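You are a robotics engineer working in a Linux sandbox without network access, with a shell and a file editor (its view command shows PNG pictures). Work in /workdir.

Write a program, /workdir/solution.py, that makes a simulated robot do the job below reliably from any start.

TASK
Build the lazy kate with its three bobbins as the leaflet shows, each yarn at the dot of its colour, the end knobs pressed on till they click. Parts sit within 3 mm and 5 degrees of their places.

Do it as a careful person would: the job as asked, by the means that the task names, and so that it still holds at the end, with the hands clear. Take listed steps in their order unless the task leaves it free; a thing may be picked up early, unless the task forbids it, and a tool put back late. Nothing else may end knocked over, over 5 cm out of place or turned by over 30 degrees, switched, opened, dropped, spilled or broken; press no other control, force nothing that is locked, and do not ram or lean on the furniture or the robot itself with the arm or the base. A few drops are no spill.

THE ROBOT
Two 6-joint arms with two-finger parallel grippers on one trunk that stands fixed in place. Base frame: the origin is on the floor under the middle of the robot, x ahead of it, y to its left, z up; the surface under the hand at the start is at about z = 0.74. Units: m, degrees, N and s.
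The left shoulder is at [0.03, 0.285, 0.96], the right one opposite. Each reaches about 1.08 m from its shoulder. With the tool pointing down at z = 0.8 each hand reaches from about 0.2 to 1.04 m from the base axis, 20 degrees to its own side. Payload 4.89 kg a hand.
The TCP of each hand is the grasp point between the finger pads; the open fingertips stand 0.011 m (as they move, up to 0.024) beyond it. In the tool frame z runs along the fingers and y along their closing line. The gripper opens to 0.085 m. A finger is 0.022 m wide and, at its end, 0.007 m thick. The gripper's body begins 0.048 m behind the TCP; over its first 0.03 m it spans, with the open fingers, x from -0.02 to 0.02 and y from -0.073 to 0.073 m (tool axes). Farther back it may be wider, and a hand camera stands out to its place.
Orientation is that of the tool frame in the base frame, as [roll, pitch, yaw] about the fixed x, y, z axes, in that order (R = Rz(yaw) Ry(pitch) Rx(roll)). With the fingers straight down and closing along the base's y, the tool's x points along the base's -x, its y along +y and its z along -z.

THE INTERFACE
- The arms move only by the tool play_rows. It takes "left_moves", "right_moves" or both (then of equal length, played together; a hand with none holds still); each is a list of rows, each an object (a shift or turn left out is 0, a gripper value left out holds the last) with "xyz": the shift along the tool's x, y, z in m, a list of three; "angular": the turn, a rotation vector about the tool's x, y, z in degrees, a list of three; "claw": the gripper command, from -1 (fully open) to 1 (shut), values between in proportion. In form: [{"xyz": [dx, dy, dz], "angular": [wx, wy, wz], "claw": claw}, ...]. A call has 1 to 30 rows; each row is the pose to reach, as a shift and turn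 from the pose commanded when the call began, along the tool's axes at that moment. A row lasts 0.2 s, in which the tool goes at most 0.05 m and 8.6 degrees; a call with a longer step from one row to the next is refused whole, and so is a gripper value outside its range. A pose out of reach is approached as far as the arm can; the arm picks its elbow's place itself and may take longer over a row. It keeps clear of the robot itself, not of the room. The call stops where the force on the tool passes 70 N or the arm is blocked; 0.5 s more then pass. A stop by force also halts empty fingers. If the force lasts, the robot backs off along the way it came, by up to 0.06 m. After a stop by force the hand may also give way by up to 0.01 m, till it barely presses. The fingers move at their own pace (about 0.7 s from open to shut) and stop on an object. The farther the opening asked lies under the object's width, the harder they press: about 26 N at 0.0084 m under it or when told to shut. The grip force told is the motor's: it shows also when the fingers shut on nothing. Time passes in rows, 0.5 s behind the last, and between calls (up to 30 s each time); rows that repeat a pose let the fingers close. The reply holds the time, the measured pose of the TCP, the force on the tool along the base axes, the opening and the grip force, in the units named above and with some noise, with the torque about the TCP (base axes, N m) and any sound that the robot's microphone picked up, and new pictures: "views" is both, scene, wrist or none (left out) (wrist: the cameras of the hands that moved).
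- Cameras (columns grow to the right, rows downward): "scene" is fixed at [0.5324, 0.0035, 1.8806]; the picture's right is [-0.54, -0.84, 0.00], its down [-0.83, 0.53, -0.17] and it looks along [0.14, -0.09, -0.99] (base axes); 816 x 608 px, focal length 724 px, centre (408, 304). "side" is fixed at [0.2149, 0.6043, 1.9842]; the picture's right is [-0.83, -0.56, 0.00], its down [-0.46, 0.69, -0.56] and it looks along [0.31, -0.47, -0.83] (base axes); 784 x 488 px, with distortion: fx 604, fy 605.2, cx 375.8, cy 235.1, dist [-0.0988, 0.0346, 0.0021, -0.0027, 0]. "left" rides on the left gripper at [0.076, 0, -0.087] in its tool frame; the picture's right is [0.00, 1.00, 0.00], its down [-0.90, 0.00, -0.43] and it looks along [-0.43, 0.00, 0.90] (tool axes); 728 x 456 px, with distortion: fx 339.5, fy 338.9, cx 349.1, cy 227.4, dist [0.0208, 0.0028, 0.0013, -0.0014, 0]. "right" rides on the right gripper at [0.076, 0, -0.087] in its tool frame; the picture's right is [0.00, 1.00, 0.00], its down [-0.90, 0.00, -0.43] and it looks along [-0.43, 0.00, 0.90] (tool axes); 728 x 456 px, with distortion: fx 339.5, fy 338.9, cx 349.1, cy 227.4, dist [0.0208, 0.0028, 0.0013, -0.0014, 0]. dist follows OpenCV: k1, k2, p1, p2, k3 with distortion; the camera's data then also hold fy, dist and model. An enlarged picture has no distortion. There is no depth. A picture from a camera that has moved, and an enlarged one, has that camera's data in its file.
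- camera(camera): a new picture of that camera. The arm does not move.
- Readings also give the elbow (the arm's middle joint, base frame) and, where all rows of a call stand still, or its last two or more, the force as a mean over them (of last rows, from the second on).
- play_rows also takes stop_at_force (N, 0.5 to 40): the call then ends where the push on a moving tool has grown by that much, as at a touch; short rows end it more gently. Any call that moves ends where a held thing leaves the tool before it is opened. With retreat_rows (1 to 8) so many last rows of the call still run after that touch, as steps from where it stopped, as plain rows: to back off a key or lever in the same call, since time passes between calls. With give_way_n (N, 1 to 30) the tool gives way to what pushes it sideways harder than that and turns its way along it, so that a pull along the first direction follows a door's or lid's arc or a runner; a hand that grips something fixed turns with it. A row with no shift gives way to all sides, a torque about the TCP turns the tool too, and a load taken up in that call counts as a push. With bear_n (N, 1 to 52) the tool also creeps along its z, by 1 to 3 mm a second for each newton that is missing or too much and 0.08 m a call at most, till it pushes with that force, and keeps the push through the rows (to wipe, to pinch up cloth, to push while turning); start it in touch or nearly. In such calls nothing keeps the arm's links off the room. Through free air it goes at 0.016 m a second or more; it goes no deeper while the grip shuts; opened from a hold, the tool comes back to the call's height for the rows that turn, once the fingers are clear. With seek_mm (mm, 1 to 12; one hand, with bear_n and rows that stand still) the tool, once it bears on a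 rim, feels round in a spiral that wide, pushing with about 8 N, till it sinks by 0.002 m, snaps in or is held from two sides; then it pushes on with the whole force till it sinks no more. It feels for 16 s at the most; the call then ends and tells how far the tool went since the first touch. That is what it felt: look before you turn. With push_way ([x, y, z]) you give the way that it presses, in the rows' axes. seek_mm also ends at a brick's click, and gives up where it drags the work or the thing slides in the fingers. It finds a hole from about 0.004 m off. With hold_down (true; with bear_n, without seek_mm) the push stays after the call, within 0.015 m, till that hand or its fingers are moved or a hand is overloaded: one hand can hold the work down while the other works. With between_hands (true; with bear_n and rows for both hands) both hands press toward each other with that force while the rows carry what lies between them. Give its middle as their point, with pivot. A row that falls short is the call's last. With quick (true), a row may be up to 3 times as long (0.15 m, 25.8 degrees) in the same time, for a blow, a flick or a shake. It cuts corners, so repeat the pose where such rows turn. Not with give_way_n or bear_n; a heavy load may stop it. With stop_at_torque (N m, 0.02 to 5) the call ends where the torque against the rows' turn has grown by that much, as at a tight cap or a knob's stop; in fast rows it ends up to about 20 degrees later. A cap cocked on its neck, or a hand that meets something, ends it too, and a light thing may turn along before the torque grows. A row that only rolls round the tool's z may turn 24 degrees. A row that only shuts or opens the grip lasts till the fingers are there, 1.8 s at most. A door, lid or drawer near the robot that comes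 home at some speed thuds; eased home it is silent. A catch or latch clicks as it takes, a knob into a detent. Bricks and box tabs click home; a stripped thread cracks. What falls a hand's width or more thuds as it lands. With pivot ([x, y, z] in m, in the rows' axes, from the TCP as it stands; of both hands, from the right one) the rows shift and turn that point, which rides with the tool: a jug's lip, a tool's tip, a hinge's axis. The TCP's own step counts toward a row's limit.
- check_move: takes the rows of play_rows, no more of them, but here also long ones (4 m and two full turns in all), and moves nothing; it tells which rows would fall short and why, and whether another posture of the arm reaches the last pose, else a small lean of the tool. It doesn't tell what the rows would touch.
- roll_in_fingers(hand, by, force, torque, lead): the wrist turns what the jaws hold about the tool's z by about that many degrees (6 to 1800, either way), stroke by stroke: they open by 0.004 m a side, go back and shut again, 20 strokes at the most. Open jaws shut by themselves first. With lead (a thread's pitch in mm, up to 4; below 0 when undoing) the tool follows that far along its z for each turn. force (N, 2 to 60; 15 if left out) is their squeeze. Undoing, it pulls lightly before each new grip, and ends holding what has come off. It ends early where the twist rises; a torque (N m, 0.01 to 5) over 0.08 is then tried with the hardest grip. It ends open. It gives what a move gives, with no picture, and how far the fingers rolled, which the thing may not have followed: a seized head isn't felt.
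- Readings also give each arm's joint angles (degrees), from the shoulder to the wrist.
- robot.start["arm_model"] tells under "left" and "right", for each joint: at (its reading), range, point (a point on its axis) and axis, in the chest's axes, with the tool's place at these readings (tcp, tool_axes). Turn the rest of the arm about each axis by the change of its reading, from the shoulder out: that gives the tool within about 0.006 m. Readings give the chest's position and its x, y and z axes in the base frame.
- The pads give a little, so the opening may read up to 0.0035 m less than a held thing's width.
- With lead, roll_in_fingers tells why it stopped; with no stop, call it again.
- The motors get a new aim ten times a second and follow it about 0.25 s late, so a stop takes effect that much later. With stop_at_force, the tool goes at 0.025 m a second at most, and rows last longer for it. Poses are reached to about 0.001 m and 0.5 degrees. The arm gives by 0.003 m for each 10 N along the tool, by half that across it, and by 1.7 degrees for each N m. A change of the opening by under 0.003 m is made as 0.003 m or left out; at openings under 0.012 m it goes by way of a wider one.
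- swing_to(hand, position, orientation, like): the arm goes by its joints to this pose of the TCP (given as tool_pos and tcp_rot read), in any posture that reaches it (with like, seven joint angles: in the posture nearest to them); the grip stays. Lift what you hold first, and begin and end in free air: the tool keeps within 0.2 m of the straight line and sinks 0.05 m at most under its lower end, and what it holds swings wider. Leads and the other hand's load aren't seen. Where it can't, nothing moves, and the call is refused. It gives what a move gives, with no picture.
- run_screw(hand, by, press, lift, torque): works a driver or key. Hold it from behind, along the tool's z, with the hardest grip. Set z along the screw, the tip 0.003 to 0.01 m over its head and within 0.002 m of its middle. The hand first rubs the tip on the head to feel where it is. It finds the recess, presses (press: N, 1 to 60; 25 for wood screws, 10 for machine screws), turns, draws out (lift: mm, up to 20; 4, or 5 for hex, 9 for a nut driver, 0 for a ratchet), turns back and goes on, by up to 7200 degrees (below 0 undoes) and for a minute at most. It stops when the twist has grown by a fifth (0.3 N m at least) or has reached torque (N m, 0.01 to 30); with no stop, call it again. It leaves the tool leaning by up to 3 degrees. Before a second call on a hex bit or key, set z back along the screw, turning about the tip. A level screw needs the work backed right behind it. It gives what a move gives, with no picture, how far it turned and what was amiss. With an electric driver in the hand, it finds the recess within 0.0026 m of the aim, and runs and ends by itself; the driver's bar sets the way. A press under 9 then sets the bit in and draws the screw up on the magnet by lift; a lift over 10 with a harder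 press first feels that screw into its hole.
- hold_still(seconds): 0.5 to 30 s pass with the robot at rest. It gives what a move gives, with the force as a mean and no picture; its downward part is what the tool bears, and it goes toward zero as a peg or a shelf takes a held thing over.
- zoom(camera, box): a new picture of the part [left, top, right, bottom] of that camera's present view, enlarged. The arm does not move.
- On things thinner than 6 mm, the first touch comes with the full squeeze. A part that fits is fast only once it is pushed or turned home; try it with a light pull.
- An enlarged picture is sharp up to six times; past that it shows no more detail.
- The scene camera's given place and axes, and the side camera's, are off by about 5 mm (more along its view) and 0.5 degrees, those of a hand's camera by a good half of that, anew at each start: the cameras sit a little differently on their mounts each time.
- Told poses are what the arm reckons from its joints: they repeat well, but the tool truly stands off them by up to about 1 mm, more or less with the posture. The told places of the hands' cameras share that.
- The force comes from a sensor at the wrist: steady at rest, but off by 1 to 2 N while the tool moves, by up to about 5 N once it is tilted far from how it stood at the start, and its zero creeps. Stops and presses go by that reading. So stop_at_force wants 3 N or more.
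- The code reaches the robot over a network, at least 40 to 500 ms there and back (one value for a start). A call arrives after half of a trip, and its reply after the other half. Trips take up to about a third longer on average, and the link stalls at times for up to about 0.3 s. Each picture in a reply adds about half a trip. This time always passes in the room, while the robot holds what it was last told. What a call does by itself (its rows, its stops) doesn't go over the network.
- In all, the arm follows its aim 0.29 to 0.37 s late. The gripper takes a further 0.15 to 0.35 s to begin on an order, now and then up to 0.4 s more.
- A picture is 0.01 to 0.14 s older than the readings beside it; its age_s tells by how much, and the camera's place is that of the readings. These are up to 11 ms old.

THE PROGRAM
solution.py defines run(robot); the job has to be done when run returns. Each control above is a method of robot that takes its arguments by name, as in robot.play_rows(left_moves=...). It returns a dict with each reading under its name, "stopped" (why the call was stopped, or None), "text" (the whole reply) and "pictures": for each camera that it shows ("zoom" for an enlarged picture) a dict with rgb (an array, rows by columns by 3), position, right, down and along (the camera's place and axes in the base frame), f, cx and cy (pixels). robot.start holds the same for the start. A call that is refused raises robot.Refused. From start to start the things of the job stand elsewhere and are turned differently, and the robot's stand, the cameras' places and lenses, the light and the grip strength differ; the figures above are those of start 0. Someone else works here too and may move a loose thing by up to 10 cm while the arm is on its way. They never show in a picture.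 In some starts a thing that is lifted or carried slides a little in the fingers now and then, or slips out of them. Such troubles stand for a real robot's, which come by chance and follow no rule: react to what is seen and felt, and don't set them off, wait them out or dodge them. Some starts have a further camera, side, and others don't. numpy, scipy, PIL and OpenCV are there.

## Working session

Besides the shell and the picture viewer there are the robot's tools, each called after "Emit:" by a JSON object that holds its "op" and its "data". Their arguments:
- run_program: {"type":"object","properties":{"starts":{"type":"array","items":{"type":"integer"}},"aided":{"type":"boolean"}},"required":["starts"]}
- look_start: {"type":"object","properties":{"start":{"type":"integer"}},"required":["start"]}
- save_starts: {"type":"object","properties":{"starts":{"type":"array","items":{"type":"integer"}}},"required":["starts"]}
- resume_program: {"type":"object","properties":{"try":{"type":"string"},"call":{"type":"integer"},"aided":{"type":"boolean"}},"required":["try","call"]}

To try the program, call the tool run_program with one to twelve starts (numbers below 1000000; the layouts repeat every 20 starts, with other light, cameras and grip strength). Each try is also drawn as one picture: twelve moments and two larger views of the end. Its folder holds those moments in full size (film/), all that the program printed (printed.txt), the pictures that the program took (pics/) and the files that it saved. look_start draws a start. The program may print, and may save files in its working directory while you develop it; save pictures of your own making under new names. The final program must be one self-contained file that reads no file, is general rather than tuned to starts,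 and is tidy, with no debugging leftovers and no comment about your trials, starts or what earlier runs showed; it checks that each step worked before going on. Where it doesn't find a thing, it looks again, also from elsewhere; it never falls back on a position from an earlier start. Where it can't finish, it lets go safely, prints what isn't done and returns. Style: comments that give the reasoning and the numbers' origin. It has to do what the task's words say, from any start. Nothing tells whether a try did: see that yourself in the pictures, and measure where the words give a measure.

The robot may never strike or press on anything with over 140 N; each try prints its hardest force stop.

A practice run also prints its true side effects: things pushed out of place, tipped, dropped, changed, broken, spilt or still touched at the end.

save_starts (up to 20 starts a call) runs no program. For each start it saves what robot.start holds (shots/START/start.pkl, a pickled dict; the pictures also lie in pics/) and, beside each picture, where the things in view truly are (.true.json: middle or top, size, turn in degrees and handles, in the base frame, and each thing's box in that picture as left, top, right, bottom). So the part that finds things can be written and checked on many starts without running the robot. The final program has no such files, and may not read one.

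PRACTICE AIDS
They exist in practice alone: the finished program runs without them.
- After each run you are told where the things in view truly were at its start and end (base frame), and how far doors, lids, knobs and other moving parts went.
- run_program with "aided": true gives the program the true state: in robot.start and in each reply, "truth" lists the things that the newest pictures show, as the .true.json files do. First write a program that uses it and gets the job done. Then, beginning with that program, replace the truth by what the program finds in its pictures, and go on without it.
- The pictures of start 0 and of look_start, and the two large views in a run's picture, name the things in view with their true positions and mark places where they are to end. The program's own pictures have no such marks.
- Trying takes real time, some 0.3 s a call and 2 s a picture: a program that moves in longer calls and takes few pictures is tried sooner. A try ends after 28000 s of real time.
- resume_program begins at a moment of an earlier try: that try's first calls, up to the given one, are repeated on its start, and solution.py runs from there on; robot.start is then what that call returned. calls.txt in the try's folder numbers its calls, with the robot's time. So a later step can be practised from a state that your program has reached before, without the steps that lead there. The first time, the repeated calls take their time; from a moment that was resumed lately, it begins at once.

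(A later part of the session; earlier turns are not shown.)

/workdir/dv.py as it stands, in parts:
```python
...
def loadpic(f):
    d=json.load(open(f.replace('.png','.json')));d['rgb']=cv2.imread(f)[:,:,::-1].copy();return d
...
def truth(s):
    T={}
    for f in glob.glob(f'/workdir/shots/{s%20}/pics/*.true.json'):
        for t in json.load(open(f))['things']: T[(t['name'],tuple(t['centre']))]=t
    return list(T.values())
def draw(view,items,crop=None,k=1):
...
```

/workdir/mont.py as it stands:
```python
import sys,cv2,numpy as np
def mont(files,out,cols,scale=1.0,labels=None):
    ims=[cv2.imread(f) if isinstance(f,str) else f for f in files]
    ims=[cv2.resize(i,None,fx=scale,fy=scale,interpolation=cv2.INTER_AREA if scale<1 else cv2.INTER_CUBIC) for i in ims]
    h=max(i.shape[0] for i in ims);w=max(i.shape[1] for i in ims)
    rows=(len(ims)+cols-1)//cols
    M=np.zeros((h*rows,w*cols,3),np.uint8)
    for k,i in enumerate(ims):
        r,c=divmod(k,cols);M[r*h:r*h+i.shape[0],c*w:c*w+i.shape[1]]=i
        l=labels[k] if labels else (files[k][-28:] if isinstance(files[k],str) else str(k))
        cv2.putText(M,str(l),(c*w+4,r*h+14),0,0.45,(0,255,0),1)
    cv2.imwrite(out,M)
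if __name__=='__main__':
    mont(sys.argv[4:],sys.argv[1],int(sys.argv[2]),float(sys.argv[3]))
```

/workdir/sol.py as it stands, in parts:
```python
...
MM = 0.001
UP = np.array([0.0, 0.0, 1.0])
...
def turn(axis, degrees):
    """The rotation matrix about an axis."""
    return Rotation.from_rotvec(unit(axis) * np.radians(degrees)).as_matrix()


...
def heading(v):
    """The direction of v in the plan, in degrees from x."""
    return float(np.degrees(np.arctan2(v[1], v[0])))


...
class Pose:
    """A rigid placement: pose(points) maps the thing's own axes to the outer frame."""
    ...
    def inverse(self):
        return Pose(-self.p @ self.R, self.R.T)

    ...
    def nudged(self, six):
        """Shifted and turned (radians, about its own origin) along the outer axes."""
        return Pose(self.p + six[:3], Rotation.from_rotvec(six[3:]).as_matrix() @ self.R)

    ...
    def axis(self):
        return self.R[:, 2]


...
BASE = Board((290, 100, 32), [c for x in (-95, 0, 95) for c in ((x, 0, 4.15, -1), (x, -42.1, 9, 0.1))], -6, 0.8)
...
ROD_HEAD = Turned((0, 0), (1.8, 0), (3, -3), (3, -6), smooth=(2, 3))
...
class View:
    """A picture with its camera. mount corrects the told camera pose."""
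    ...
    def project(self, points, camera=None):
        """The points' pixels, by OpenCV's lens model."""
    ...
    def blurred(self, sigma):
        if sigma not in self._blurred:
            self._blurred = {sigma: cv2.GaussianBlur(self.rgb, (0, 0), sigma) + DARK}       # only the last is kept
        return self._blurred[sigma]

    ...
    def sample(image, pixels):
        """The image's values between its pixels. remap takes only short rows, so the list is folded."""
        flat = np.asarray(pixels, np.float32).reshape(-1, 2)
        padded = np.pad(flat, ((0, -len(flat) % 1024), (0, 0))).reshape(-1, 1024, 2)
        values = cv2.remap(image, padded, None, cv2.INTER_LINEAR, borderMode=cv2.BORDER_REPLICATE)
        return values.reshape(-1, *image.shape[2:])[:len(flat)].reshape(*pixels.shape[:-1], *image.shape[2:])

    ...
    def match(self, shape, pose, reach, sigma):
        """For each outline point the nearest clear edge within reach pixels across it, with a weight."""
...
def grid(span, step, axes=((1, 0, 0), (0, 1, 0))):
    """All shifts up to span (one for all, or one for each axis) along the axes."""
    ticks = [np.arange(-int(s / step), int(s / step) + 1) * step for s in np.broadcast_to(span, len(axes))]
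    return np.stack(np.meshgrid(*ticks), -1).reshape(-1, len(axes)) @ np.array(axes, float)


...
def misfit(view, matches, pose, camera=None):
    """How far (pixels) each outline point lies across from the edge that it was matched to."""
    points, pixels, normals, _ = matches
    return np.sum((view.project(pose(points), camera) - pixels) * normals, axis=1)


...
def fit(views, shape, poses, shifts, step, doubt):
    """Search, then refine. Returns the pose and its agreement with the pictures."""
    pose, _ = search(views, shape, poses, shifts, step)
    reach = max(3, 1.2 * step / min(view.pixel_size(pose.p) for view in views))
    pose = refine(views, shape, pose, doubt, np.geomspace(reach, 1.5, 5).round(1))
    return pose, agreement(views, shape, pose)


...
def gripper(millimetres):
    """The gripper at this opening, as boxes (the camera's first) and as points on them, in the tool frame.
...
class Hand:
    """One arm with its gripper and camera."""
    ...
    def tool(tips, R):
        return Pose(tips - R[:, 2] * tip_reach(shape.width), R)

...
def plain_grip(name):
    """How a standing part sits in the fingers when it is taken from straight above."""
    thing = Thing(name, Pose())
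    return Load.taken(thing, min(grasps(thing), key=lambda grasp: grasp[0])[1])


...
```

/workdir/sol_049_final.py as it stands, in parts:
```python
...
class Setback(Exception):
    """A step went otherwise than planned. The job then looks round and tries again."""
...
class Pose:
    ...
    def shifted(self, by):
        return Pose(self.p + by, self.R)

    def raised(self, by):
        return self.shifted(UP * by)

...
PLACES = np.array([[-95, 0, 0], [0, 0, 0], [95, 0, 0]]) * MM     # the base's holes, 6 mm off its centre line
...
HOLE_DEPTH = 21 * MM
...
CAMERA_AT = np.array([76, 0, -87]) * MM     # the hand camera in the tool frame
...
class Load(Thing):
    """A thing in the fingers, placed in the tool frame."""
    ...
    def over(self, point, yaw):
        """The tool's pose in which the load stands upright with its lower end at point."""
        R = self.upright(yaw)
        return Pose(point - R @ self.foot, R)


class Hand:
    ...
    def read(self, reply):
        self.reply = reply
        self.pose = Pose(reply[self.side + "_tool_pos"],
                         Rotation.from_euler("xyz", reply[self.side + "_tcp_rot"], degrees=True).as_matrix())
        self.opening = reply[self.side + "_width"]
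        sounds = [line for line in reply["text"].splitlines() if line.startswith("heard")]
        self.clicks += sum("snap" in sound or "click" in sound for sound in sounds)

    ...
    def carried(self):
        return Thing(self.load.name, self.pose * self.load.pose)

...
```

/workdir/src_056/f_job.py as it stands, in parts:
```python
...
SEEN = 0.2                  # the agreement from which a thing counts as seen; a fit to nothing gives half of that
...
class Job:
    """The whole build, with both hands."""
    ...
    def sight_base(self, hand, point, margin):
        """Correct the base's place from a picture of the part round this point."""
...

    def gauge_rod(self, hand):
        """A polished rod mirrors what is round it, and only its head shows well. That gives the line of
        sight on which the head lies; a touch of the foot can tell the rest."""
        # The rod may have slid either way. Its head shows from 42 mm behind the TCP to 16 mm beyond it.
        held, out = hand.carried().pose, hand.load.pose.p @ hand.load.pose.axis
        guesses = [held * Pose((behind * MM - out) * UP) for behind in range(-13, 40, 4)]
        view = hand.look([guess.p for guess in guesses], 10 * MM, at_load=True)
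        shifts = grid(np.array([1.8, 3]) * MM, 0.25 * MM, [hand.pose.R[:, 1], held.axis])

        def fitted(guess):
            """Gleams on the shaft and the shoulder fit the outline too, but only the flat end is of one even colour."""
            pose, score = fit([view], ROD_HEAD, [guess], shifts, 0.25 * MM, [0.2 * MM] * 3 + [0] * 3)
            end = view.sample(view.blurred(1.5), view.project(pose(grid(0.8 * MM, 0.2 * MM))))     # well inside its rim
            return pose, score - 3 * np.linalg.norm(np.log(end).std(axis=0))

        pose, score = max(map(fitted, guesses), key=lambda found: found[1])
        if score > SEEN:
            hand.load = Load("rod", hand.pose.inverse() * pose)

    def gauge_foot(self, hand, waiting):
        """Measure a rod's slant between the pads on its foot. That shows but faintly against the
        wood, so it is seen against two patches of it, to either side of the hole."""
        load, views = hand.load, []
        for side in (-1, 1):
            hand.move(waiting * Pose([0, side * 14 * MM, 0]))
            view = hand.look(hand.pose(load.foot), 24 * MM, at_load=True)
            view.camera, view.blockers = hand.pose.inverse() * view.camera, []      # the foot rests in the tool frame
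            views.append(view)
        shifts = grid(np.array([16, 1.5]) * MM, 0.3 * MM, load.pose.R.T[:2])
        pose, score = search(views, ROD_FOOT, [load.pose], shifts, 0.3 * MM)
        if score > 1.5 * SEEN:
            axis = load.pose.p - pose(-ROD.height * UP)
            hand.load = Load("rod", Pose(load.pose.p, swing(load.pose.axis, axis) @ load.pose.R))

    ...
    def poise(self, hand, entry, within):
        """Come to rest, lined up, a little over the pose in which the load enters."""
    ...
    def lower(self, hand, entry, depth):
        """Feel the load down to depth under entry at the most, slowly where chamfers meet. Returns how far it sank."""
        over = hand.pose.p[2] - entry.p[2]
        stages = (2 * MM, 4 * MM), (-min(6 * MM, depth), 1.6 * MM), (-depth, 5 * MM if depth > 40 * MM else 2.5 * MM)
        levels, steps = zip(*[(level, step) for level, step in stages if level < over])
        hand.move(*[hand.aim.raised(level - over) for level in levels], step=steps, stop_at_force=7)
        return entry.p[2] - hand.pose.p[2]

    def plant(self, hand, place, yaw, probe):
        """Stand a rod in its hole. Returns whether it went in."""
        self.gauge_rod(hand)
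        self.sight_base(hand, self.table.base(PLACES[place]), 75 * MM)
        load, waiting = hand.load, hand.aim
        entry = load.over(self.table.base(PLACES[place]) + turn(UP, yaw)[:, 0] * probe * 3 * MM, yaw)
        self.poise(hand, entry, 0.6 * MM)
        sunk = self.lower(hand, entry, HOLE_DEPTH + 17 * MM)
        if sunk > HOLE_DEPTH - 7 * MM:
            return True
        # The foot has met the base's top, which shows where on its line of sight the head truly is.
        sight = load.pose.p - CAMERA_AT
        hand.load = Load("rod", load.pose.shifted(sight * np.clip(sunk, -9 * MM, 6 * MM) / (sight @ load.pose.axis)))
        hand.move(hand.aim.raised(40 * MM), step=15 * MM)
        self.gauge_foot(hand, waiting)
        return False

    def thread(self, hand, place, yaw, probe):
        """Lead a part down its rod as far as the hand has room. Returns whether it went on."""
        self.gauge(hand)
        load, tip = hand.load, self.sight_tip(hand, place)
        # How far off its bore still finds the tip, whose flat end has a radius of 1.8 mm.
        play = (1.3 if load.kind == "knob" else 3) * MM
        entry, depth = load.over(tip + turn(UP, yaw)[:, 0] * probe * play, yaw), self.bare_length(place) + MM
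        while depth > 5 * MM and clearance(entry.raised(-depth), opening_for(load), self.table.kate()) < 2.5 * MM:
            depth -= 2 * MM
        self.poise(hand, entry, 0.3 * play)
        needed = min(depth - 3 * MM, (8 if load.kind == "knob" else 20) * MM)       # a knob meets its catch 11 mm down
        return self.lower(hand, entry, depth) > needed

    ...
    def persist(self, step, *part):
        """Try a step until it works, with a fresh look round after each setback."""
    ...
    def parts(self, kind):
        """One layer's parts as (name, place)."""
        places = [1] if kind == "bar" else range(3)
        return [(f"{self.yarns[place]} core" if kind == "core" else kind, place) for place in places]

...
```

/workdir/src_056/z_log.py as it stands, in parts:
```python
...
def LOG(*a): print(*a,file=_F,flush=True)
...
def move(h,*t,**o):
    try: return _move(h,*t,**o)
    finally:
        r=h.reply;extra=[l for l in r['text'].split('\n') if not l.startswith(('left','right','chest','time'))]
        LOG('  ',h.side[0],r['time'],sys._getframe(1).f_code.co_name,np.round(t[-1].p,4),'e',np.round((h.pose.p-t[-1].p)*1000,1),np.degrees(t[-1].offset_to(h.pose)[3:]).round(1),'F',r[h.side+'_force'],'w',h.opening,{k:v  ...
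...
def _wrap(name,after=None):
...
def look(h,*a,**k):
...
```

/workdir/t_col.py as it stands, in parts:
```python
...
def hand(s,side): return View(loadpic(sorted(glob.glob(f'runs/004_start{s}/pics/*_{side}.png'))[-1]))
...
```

View /workdir/m.png

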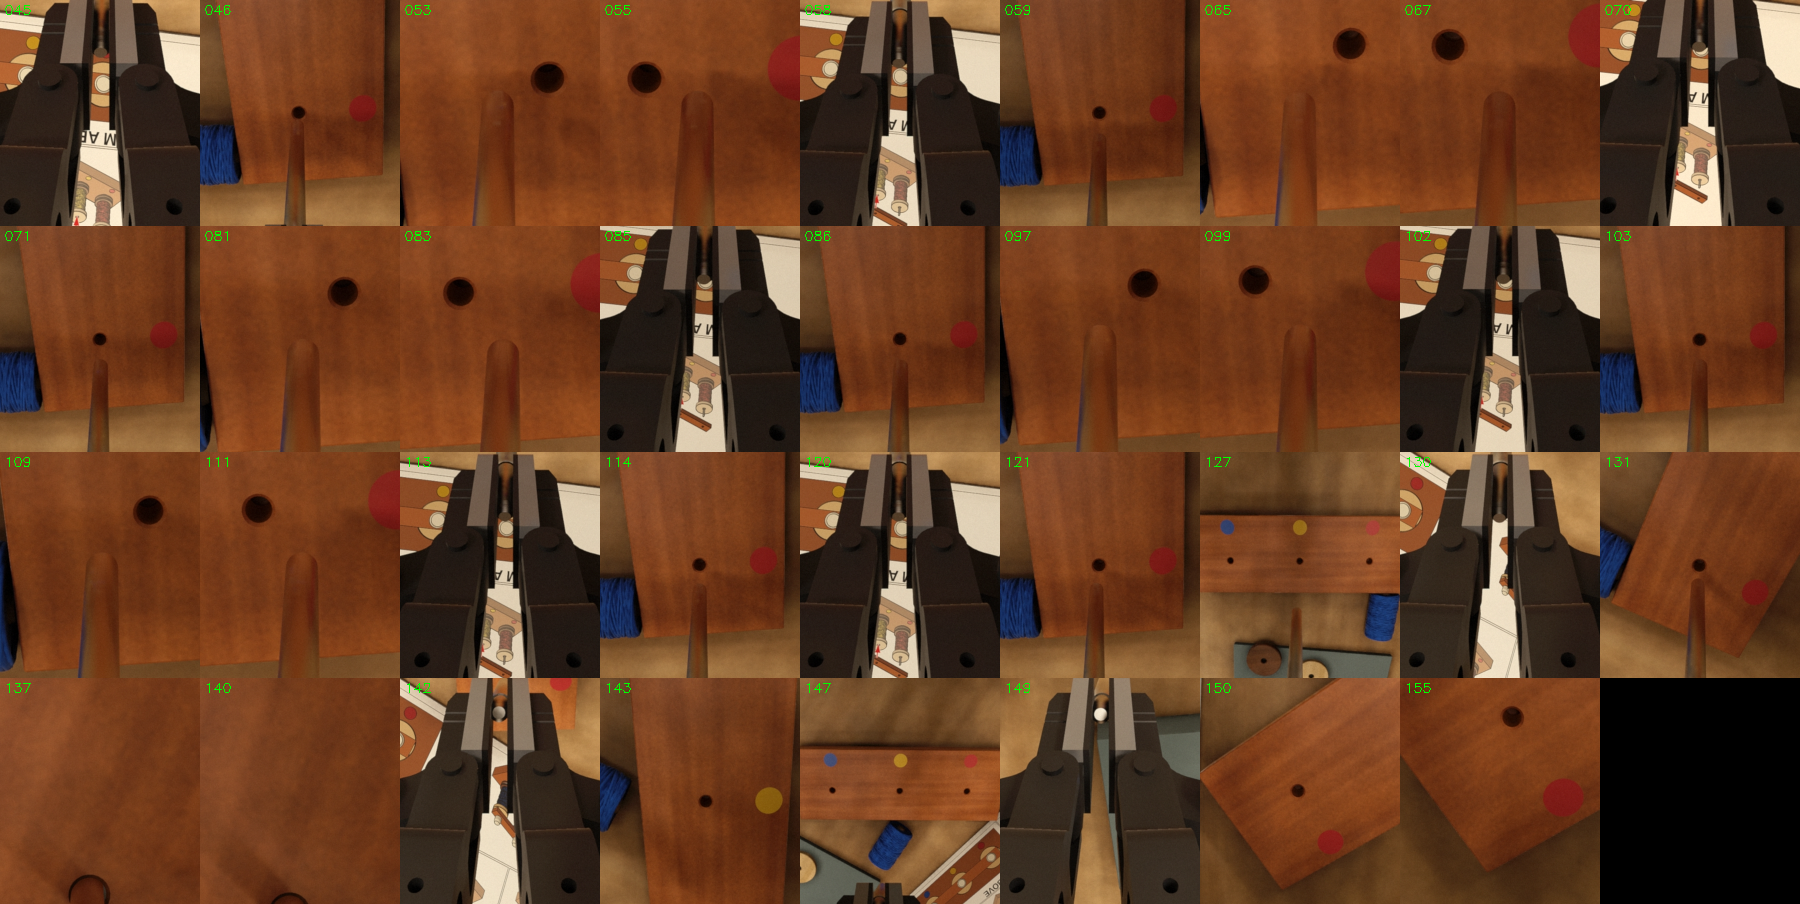

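```bash
cd /workdir && ls runs/057_start393/pics | grep png | sed -n 1,16p | tr '\n' ' '; cat > t_393.py <<'E'
from dv import *
from sol import *
from mont import mont
D='runs/057_start393/pics/'
def cal(files,base):
    views=[View(loadpic(D+f)) for f in files];matches=[]
    for v in views:
        seen,score=fit([v],BASE,[base],grid(10*MM,1.5*MM),1.5*MM,[5*MM]*3+[.5,.5,1]);matches.append(v.match(BASE,seen,1.5,0.7))
    un=lambda x:(Pose().nudged(x[:6]),base.nudged(np.r_[x[6:9],0,0,x[9]]))
    def err(x):
        m,p=un(x);return np.concatenate([misfit(v,k,p,v.told*m)*np.sqrt(k[3]) for v,k in zip(views,matches)])
    b=least_squares(err,np.zeros(10),loss='soft_l1',f_scale=0.2,x_scale=1e-3);return b.x,un(b.x)
t=[t for t in truth(13) if 'base' in t['name']][0];Q=turn(UP,t['yaw']);B=Pose(np.r_[t['centre'][:2],0.772]+Q@[0,0.006,0],Q)
Z=sorted(f[-12:] for f in glob.glob(D+'0[0-3]*_zoom.png'))[5:10];print(Z)
x,(mount,base)=cal(Z,B)
print('x',x[:6].round(6).tolist(),'base',base.p.tolist(),heading(base.R[:,0]))
s=pickle.load(open('shots/13/start.pkl','rb'));h=Hand(type('R',(),{'start':s})(),'left');eye=h.eye
ims=[]
for f in ('045','058','070','085','102','113','120','130','142'):
    w=View(loadpic(D+f+'_zoom.png'),mount);tool=w.told*eye.inverse();load=plain_grip('rod').pose;held=tool*load
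    w.blockers=[(box,tool*at) for box,at in gripper(8)[0][4:]];C=[]
    for behind in range(-13,40,4):
        g=held*Pose((behind*MM-load.p@load.axis)*UP)
        p,sc=fit([w],ROD_HEAD,[g],grid(np.array([1.8,3])*MM,0.25*MM,[tool.R[:,1],held.axis]),0.25*MM,[0.2*MM]*3+[0]*3)
        u=np.linalg.norm(np.log(w.sample(w.blurred(1.5),w.project(p(grid(.8*MM,.2*MM))))).std(axis=0));C.append((sc-3*u,p,sc,u))
    C.sort(key=lambda c:-c[0]);print(f,'tool',tool.p.round(4),np.degrees(tool.axis[:2]).round(1),[f'z{tool.inverse()(c[1].p)[2]*1000:.1f} {c[0]:.2f}={c[2]:.2f}/{c[3]:.3f}' for c in C[:4]])
    ims.append(draw(w,[(ROD_HEAD,C[0][1])])[:260,290:440])
mont(ims,'m.png',9,1.4)
E
python t_393.py
```

```text
000_left.png 000_right.png 000_scene.png 000_side.png 004_scene.png 006_zoom.png 009_zoom.png 011_zoom.png 014_zoom.png 016_zoom.png 020_zoom.png 023_zoom.png 026_zoom.png 028_zoom.png 031_zoom.png 033_scene.png ['020_zoom.png', '023_zoom.png', '026_zoom.png', '028_zoom.png', '031_zoom.png']
x [0.001905, -0.001282, -0.003827, -0.005659, 0.003026, -0.007599] base [0.6258928935685399, -0.09463848104445406, 0.7714045283110808] -175.2609253470636
045 tool [ 0.722  -0.0878  0.9503] [ 0.2 -0.1] ['z-11.5 0.41=0.43/0.007', 'z-19.3 0.35=0.37/0.005', 'z-0.0 0.35=0.36/0.004', 'z-15.7 0.34=0.37/0.011']
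058 tool [ 0.7265 -0.0882  0.961 ] [0.7 0.3] ['z-5.3 0.43=0.45/0.006', 'z-5.3 0.43=0.45/0.006', 'z0.0 0.34=0.36/0.004', 'z-10.0 0.34=0.37/0.011']
070 tool [ 0.7176 -0.088   0.9814] [1.4 0.3] ['z-4.7 0.38=0.40/0.008', 'z6.0 0.35=0.38/0.011', 'z6.0 0.35=0.38/0.011', 'z-18.7 0.33=0.34/0.004']
085 tool [ 0.7216 -0.0872  0.9827] [0.5 0.1] ['z6.0 0.35=0.38/0.011', 'z6.0 0.35=0.38/0.011', 'z-5.0 0.34=0.37/0.009', 'z-18.8 0.31=0.33/0.004']
102 tool [ 0.7214 -0.0877  0.983 ] [0.5 0.1] ['z-16.7 0.35=0.37/0.005', 'z-5.0 0.35=0.38/0.009', 'z6.0 0.31=0.35/0.014', 'z-0.7 0.31=0.33/0.006']
113 tool [ 0.7269 -0.0865  0.9663] [ 0.1 -0.2] ['z-4.8 0.42=0.44/0.006', 'z-4.8 0.42=0.44/0.006', 'z-9.2 0.34=0.38/0.014', 'z6.0 0.28=0.32/0.013']
120 tool [ 0.727  -0.0884  0.9656] [ 0.1 -0.2] ['z-5.0 0.38=0.41/0.009', 'z6.0 0.27=0.31/0.014', 'z-13.0 0.26=0.29/0.008', 'z-13.0 0.26=0.29/0.008']
130 tool [ 0.7262 -0.0847  0.9596] [0.3 0.1] ['z-14.2 0.35=0.36/0.003', 'z-13.5 0.34=0.35/0.003', 'z5.3 0.28=0.33/0.015', 'z-9.5 0.28=0.29/0.004']
142 tool [ 0.7247 -0.0858  0.9634] [-0.1  0.1] ['z8.3 0.23=0.36/0.043', 'z2.5 0.22=0.32/0.035', 'z-3.0 0.21=0.29/0.025', 'z-37.8 0.19=0.20/0.004']
```

View /workdir/m.png

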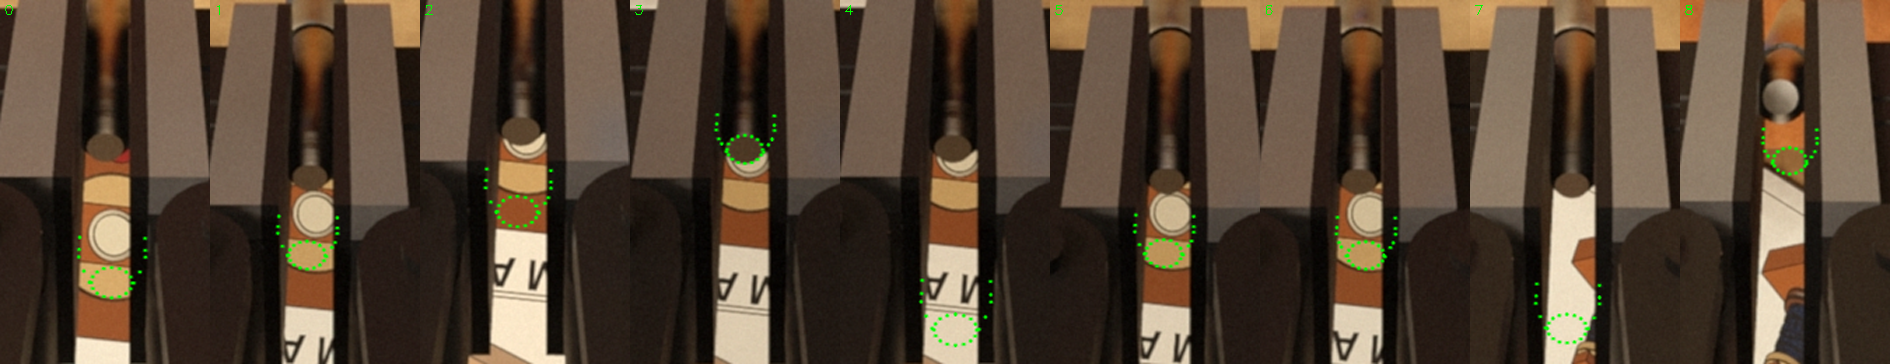

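```bash
cd /workdir && python - <<'E'
from ed import sub
s=open('src/f_job.py').read()
a=s.index('    def gauge_rod(self, hand):');b=s.index('    def gauge_foot(')
s=s[:a]+'''    def feel_length(self, hand, hole, yaw):
        """A rod may have slid by its whole bite. A touch on the base, clear of the hole, tells how far it has."""
        waiting, aside = hand.aim, Pose([0, 14 * MM, 0])
        touch = hand.load.over(hole, yaw) * aside
        hand.move(waiting * aside, touch.raised(-22 * MM), step=[5 * MM, 2.5 * MM], stop_at_force=5)
        if not hand.reply["stopped"]:
            raise Setback("the rod did not meet the base")
        slid = hand.pose.p[2] - touch.p[2]
        hand.load = Load("rod", hand.load.pose * Pose(-slid * UP))
        hand.move(hand.aim.raised(15 * MM), waiting.raised(slid))

    def gauge_rod(self, hand):
        """A polished rod mirrors what is round it, and only its head shows well. That gives the line of sight on
        which the head lies. It is sought close to the felt length, as gleams on the shaft look much like it."""
        held = hand.carried()
        view = hand.look(held.pose.p, 18 * MM, at_load=True)
        shifts = grid(np.array([1.8, 4]) * MM, 0.25 * MM, [hand.pose.R[:, 1], held.pose.axis])
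        pose, score = fit([view], ROD_HEAD, [held.pose], shifts, 0.25 * MM, [0.2 * MM] * 3 + [0] * 3)
        if score > 1.25 * SEEN:
            hand.load = Load("rod", hand.pose.inverse() * pose)

'''+s[b:]
a=s.index('    def plant(self');b=s.index('    def thread(')
s=s[:a]+'''    def plant(self, hand, place, yaw, probe):
        """Stand a rod in its hole. Returns whether it was felt to reach the bottom."""
        self.sight_base(hand, self.table.base(PLACES[place]), 75 * MM)
        hole = self.table.base(PLACES[place])
        self.feel_length(hand, hole, yaw)
        self.gauge_rod(hand)
        load, waiting = hand.load, hand.aim
        entry = load.over(hole + turn(UP, yaw)[:, 0] * probe * 3 * MM, yaw)
        self.poise(hand, entry, 0.6 * MM)
        sunk = self.lower(hand, entry, HOLE_DEPTH + 14 * MM)
        if abs(sunk - HOLE_DEPTH) < 9 * MM:     # from 12 mm deep on, a rod that is let go slides home
            return True
        if abs(sunk) < 6 * MM:      # the foot has met the top, which shows where on its line of sight the head truly is
            sight = load.pose.p - CAMERA_AT
            hand.load = Load("rod", load.pose.shifted(sight * sunk / (sight @ load.pose.axis)))
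        hand.move(hand.aim.raised(40 * MM), step=15 * MM)
        self.gauge_foot(hand, waiting)
        return False

'''+s[b:]
open('src/f_job.py','w').write(s)
E
cat > x15.py <<'E'
_wrap('feel_length',lambda s,r,h,*a:f'{(h.load.pose.p*1000).round(1)}')
_grip=Job.grip;_S=[]
def grip(self,hand,thing,grasp):
    if thing.name!='rod' or thing.lies: return _grip(self,hand,thing,grasp)
    if not _S: _S.extend(np.random.default_rng(int(abs(self.table.base.p[0])*1e7)).permutation([0,12,22,26,30,34,40])*MM)
    s=_S.pop();_grip(self,hand,thing,grasp.raised(s));hand.load=Load('rod',hand.load.pose*Pose(s*UP));LOG('SLIDE',round(s*1000),'w',hand.opening)
Job.grip=grip
def _build(self):
    self.persist(self.prepare)
    for name,place in self.parts('rod'): self.persist(self.add,name,place)
    print('rods',len(self.table.built))
Job.build=_build
Job.undone=lambda s:[]
E
python build.py final && awk 'length>120' solution.py | wc -l && python build.py src/z_log.py x15.py
```

```text
0
```

Emit:
{"op": "run_program", "data": {"starts": [393,379,386,388,390,397], "aided": true}}

```text
start 393: the program ran to its end; ended at 138 s after 76 calls; force stops 0; side effects: none; picture: runs/058_start393/film.png
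truly, at the start (base frame, m): lazy kate base middle [0.625, -0.088, 0.756], turned -175.0 degrees; steel rod middle [0.596, 0.156, 0.822], turned -84.0 degrees; brake washer middle [0.606, 0.208, 0.772], turned -84.0 degrees; grooved whorl middle [0.581, -0.254, 0.759], turned 13.0 degrees; wound core middle [0.747, -0.365, 0.787], turned -90.0 degrees; bobbin flange middle [0.66, -0.278, 0.757], turned -90.0 degrees; steel rod middle [0.651, 0.162, 0.822], turned -84.0 degrees; brake washer middle [0.675, 0.215, 0.772], turned -84.0 degrees; grooved whorl middle [0.573, -0.365, 0.759], turned -90.0 degrees; wound core middle [0.831, -0.472, 0.775], turned 11.0 degrees; bobbin flange middle [0.66, -0.365, 0.757], turned -90.0 degrees; steel rod middle [0.705, 0.167, 0.822], turned -84.0 degrees; brake washer middle [0.745, 0.223, 0.772], turned -84.0 degrees; grooved whorl middle [0.551, -0.461, 0.759], turned -145.0 degrees; wound core middle [0.756, -0.164, 0.761], turned -178.0 degrees; bobbin flange middle [0.66, -0.452, 0.757], turned -90.0 degrees
truly, at the end (base frame, m): lazy kate base middle [0.625, -0.088, 0.756], turned -175.0 degrees; steel rod middle [0.626, -0.094, 0.827], turned -84.0 degrees; brake washer middle [0.606, 0.208, 0.772], turned -84.0 degrees; grooved whorl middle [0.581, -0.254, 0.759], turned 13.0 degrees; wound core middle [0.747, -0.365, 0.787], turned -90.0 degrees; bobbin flange middle [0.66, -0.278, 0.757], turned -90.0 degrees; steel rod middle [0.531, -0.101, 0.827], turned -84.0 degrees; brake washer middle [0.675, 0.215, 0.772], turned -84.0 degrees; grooved whorl middle [0.573, -0.365, 0.759], turned -90.0 degrees; wound core middle [0.831, -0.472, 0.775], turned 11.0 degrees; bobbin flange middle [0.66, -0.365, 0.757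], turned -90.0 degrees; steel rod middle [0.72, -0.086, 0.827], turned -83.0 degrees; brake washer middle [0.745, 0.223, 0.772], turned -84.0 degrees; grooved whorl middle [0.551, -0.461, 0.759], turned -145.0 degrees; wound core middle [0.756, -0.164, 0.761], turned -178.0 degrees; bobbin flange middle [0.66, -0.452, 0.757], turned -90.0 degrees
rods 3
The lazy kate is built.

start 379: the program ran to its end; ended at 191 s after 83 calls; force stops 0; side effects: none; picture: runs/058_start379/film.png
truly, at the start (base frame, m): lazy kate base middle [0.657, -0.083, 0.756], turned -39.0 degrees; steel rod middle [0.601, 0.147, 0.822], turned -88.0 degrees; brake washer middle [0.614, 0.199, 0.772], turned -88.0 degrees; grooved whorl middle [0.573, -0.278, 0.759], turned -90.0 degrees; wound core middle [0.747, -0.365, 0.787], turned -90.0 degrees; bobbin flange middle [0.676, -0.285, 0.757], turned -163.0 degrees; steel rod middle [0.656, 0.15, 0.822], turned -88.0 degrees; brake washer middle [0.684, 0.202, 0.772], turned -88.0 degrees; grooved whorl middle [0.573, -0.365, 0.759], turned -90.0 degrees; wound core middle [0.781, -0.484, 0.787], turned 138.0 degrees; bobbin flange middle [0.66, -0.365, 0.757], turned -90.0 degrees; steel rod middle [0.711, 0.152, 0.822], turned -88.0 degrees; brake washer middle [0.754, 0.205, 0.772], turned -88.0 degrees; grooved whorl middle [0.523, -0.466, 0.757], turned 144.0 degrees; wound core middle [0.747, -0.278, 0.787], turned -90.0 degrees; bobbin flange middle [0.66, -0.452, 0.757], turned -90.0 degrees
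truly, at the end (base frame, m): lazy kate base middle [0.657, -0.083, 0.756], turned -39.0 degrees; steel rod middle [0.587, -0.018, 0.827], turned -87.0 degrees; brake washer middle [0.614, 0.199, 0.772], turned -88.0 degrees; grooved whorl middle [0.573, -0.278, 0.759], turned -90.0 degrees; wound core middle [0.747, -0.365, 0.787], turned -90.0 degrees; bobbin flange middle [0.676, -0.285, 0.757], turned -163.0 degrees; steel rod middle [0.661, -0.078, 0.827], turned -87.0 degrees; brake washer middle [0.684, 0.202, 0.772], turned -88.0 degrees; grooved whorl middle [0.573, -0.365, 0.759], turned -90.0 degrees; wound core middle [0.781, -0.484, 0.787], turned 138.0 degrees; bobbin flange middle [0.66, -0.365, 0.757], turned -90.0 degrees; steel rod middle [0.734, -0.138, 0.827], turned -88.0 degrees; brake washer middle [0.754, 0.205, 0.772], turned -88.0 degrees; grooved whorl middle [0.523, -0.466, 0.757], turned 144.0 degrees; wound core middle [0.747, -0.278, 0.787], turned -90.0 degrees; bobbin flange middle [0.66, -0.452, 0.757], turned -90.0 degrees
rods 3
The lazy kate is built.

start 386: the program ran to its end; ended at 145 s after 79 calls; force stops 0; side effects: none; picture: runs/058_start386/film.png
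truly, at the start (base frame, m): lazy kate base middle [0.742, -0.006, 0.756], turned -10.0 degrees; steel rod middle [0.668, 0.227, 0.822], turned -75.0 degrees; brake washer middle [0.669, 0.28, 0.772], turned -75.0 degrees; grooved whorl middle [0.674, -0.202, 0.759], turned -93.0 degrees; wound core middle [0.879, -0.351, 0.787], turned -76.0 degrees; bobbin flange middle [0.761, -0.222, 0.757], turned -93.0 degrees; steel rod middle [0.721, 0.241, 0.822], turned -75.0 degrees; brake washer middle [0.737, 0.298, 0.772], turned -75.0 degrees; grooved whorl middle [0.669, -0.289, 0.759], turned -93.0 degrees; wound core middle [0.94, -0.417, 0.76], turned 91.0 degrees; bobbin flange middle [0.756, -0.293, 0.757], turned -93.0 degrees; steel rod middle [0.774, 0.255, 0.822], turned -75.0 degrees; brake washer middle [0.805, 0.316, 0.772], turned -75.0 degrees; grooved whorl middle [0.632, -0.378, 0.759], turned -24.0 degrees; wound core middle [0.847, -0.211, 0.787], turned -93.0 degrees; bobbin flange middle [0.795, -0.417, 0.757], turned -26.0 degrees
truly, at the end (base frame, m): lazy kate base middle [0.742, -0.006, 0.756], turned -10.0 degrees; steel rod middle [0.837, -0.016, 0.827], turned -75.0 degrees; brake washer middle [0.669, 0.28, 0.772], turned -75.0 degrees; grooved whorl middle [0.674, -0.202, 0.759], turned -93.0 degrees; wound core middle [0.879, -0.351, 0.787], turned -76.0 degrees; bobbin flange middle [0.761, -0.222, 0.757], turned -93.0 degrees; steel rod middle [0.649, 0.017, 0.827], turned -75.0 degrees; brake washer middle [0.737, 0.298, 0.772], turned -75.0 degrees; grooved whorl middle [0.669, -0.289, 0.759], turned -93.0 degrees; wound core middle [0.94, -0.417, 0.76], turned 91.0 degrees; bobbin flange middle [0.756, -0.293, 0.757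], turned -93.0 degrees; steel rod middle [0.743, 0.0, 0.827], turned -75.0 degrees; brake washer middle [0.805, 0.316, 0.772], turned -75.0 degrees; grooved whorl middle [0.632, -0.378, 0.759], turned -24.0 degrees; wound core middle [0.847, -0.211, 0.787], turned -93.0 degrees; bobbin flange middle [0.795, -0.417, 0.757], turned -26.0 degrees
rods 3
The lazy kate is built.

start 388: the program ran to its end; ended at 161 s after 76 calls; force stops 0; side effects: none; picture: runs/058_start388/film.png
truly, at the start (base frame, m): lazy kate base middle [0.74, -0.061, 0.756], turned 106.0 degrees; steel rod middle [0.705, 0.152, 0.822], turned -88.0 degrees; brake washer middle [0.718, 0.203, 0.772], turned -88.0 degrees; grooved whorl middle [0.673, -0.278, 0.759], turned -90.0 degrees; wound core middle [0.847, -0.365, 0.787], turned -90.0 degrees; bobbin flange middle [0.76, -0.278, 0.757], turned -90.0 degrees; steel rod middle [0.76, 0.154, 0.822], turned -88.0 degrees; brake washer middle [0.788, 0.206, 0.772], turned -88.0 degrees; grooved whorl middle [0.673, -0.365, 0.759], turned -90.0 degrees; wound core middle [0.95, -0.447, 0.761], turned -94.0 degrees; bobbin flange middle [0.76, -0.365, 0.757], turned -90.0 degrees; steel rod middle [0.815, 0.156, 0.822], turned -88.0 degrees; brake washer middle [0.858, 0.209, 0.772], turned -88.0 degrees; grooved whorl middle [0.673, -0.452, 0.759], turned -90.0 degrees; wound core middle [0.83, -0.271, 0.787], turned 50.0 degrees; bobbin flange middle [0.776, -0.48, 0.757], turned 63.0 degrees
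truly, at the end (base frame, m): lazy kate base middle [0.74, -0.061, 0.756], turned 106.0 degrees; steel rod middle [0.76, -0.154, 0.827], turned -88.0 degrees; brake washer middle [0.718, 0.203, 0.772], turned -88.0 degrees; grooved whorl middle [0.673, -0.278, 0.759], turned -90.0 degrees; wound core middle [0.847, -0.365, 0.787], turned -90.0 degrees; bobbin flange middle [0.76, -0.278, 0.757], turned -90.0 degrees; steel rod middle [0.707, 0.028, 0.827], turned -88.0 degrees; brake washer middle [0.788, 0.206, 0.772], turned -88.0 degrees; grooved whorl middle [0.673, -0.365, 0.759], turned -90.0 degrees; wound core middle [0.95, -0.447, 0.761], turned -94.0 degrees; bobbin flange middle [0.76, -0.365, 0.757], turned -90.0 degrees; steel rod middle [0.734, -0.063, 0.827], turned -88.0 degrees; brake washer middle [0.858, 0.209, 0.772], turned -88.0 degrees; grooved whorl middle [0.673, -0.452, 0.759], turned -90.0 degrees; wound core middle [0.83, -0.271, 0.787], turned 50.0 degrees; bobbin flange middle [0.776, -0.48, 0.757], turned 63.0 degrees
rods 3
The lazy kate is built.

start 390: the program ran to its end; ended at 161 s after 75 calls; force stops 0; side effects: none; picture: runs/058_start390/film.png
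truly, at the start (base frame, m): lazy kate base middle [0.683, 0.108, 0.756], turned 155.0 degrees; steel rod middle [0.623, 0.298, 0.822], turned -79.0 degrees; brake washer middle [0.627, 0.35, 0.772], turned -79.0 degrees; grooved whorl middle [0.614, -0.137, 0.759], turned 134.0 degrees; wound core middle [0.797, -0.265, 0.787], turned -90.0 degrees; bobbin flange middle [0.71, -0.178, 0.757], turned -90.0 degrees; steel rod middle [0.677, 0.308, 0.822], turned -79.0 degrees; brake washer middle [0.696, 0.364, 0.772], turned -79.0 degrees; grooved whorl middle [0.623, -0.265, 0.759], turned -90.0 degrees; wound core middle [0.822, -0.374, 0.787], turned -128.0 degrees; bobbin flange middle [0.71, -0.265, 0.757], turned -90.0 degrees; steel rod middle [0.731, 0.319, 0.822], turned -79.0 degrees; brake washer middle [0.765, 0.378, 0.772], turned -79.0 degrees; grooved whorl middle [0.595, -0.346, 0.759], turned -29.0 degrees; wound core middle [0.797, -0.15, 0.787], turned -15.0 degrees; bobbin flange middle [0.71, -0.352, 0.757], turned -90.0 degrees
truly, at the end (base frame, m): lazy kate base middle [0.683, 0.108, 0.756], turned 155.0 degrees; steel rod middle [0.766, 0.062, 0.827], turned -78.0 degrees; brake washer middle [0.627, 0.35, 0.772], turned -79.0 degrees; grooved whorl middle [0.614, -0.137, 0.759], turned 134.0 degrees; wound core middle [0.797, -0.265, 0.787], turned -90.0 degrees; bobbin flange middle [0.71, -0.178, 0.757], turned -90.0 degrees; steel rod middle [0.68, 0.102, 0.827], turned -79.0 degrees; brake washer middle [0.696, 0.364, 0.772], turned -79.0 degrees; grooved whorl middle [0.623, -0.265, 0.759], turned -90.0 degrees; wound core middle [0.822, -0.374, 0.787], turned -128.0 degrees; bobbin flange middle [0.71, -0.265, 0.757],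 turned -90.0 degrees; steel rod middle [0.594, 0.142, 0.827], turned -79.0 degrees; brake washer middle [0.765, 0.378, 0.772], turned -79.0 degrees; grooved whorl middle [0.595, -0.346, 0.759], turned -29.0 degrees; wound core middle [0.797, -0.15, 0.787], turned -15.0 degrees; bobbin flange middle [0.71, -0.352, 0.757], turned -90.0 degrees
rods 3
The lazy kate is built.

start 397: the program ran to its end; ended at 155 s after 80 calls; force stops 0; side effects: none; picture: runs/058_start397/film.png
truly, at the start (base frame, m): lazy kate base middle [0.756, 0.019, 0.756], turned 162.0 degrees; steel rod middle [0.645, 0.284, 0.822], turned -109.0 degrees; brake washer middle [0.675, 0.328, 0.772], turned -109.0 degrees; grooved whorl middle [0.669, -0.136, 0.759], turned -4.0 degrees; wound core middle [0.847, -0.288, 0.787], turned -33.0 degrees; bobbin flange middle [0.76, -0.178, 0.757], turned -90.0 degrees; steel rod middle [0.697, 0.267, 0.822], turned -109.0 degrees; brake washer middle [0.742, 0.306, 0.772], turned -109.0 degrees; grooved whorl middle [0.673, -0.265, 0.759], turned -90.0 degrees; wound core middle [0.946, -0.34, 0.775], turned -139.0 degrees; bobbin flange middle [0.76, -0.265, 0.757], turned -90.0 degrees; steel rod middle [0.749, 0.249, 0.822], turned -109.0 degrees; brake washer middle [0.808, 0.283, 0.772], turned -109.0 degrees; grooved whorl middle [0.661, -0.345, 0.759], turned -117.0 degrees; wound core middle [0.847, -0.178, 0.787], turned -90.0 degrees; bobbin flange middle [0.76, -0.352, 0.757], turned -90.0 degrees
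truly, at the end (base frame, m): lazy kate base middle [0.756, 0.019, 0.756], turned 162.0 degrees; steel rod middle [0.664, 0.043, 0.827], turned -108.0 degrees; brake washer middle [0.675, 0.328, 0.772], turned -109.0 degrees; grooved whorl middle [0.669, -0.136, 0.759], turned -4.0 degrees; wound core middle [0.847, -0.288, 0.787], turned -33.0 degrees; bobbin flange middle [0.76, -0.178, 0.757], turned -90.0 degrees; steel rod middle [0.754, 0.013, 0.827], turned -105.0 degrees; brake washer middle [0.742, 0.306, 0.772], turned -109.0 degrees; grooved whorl middle [0.673, -0.265, 0.759], turned -90.0 degrees; wound core middle [0.946, -0.34, 0.775], turned -139.0 degrees; bobbin flange middle [0.76, -0.265, 0.757], turned -90.0 degrees; steel rod middle [0.844, -0.017, 0.827], turned -108.0 degrees; brake washer middle [0.808, 0.283, 0.772], turned -109.0 degrees; grooved whorl middle [0.661, -0.345, 0.759], turned -117.0 degrees; wound core middle [0.847, -0.178, 0.787], turned -90.0 degrees; bobbin flange middle [0.76, -0.352, 0.757], turned -90.0 degrees
rods 3
The lazy kate is built.
```

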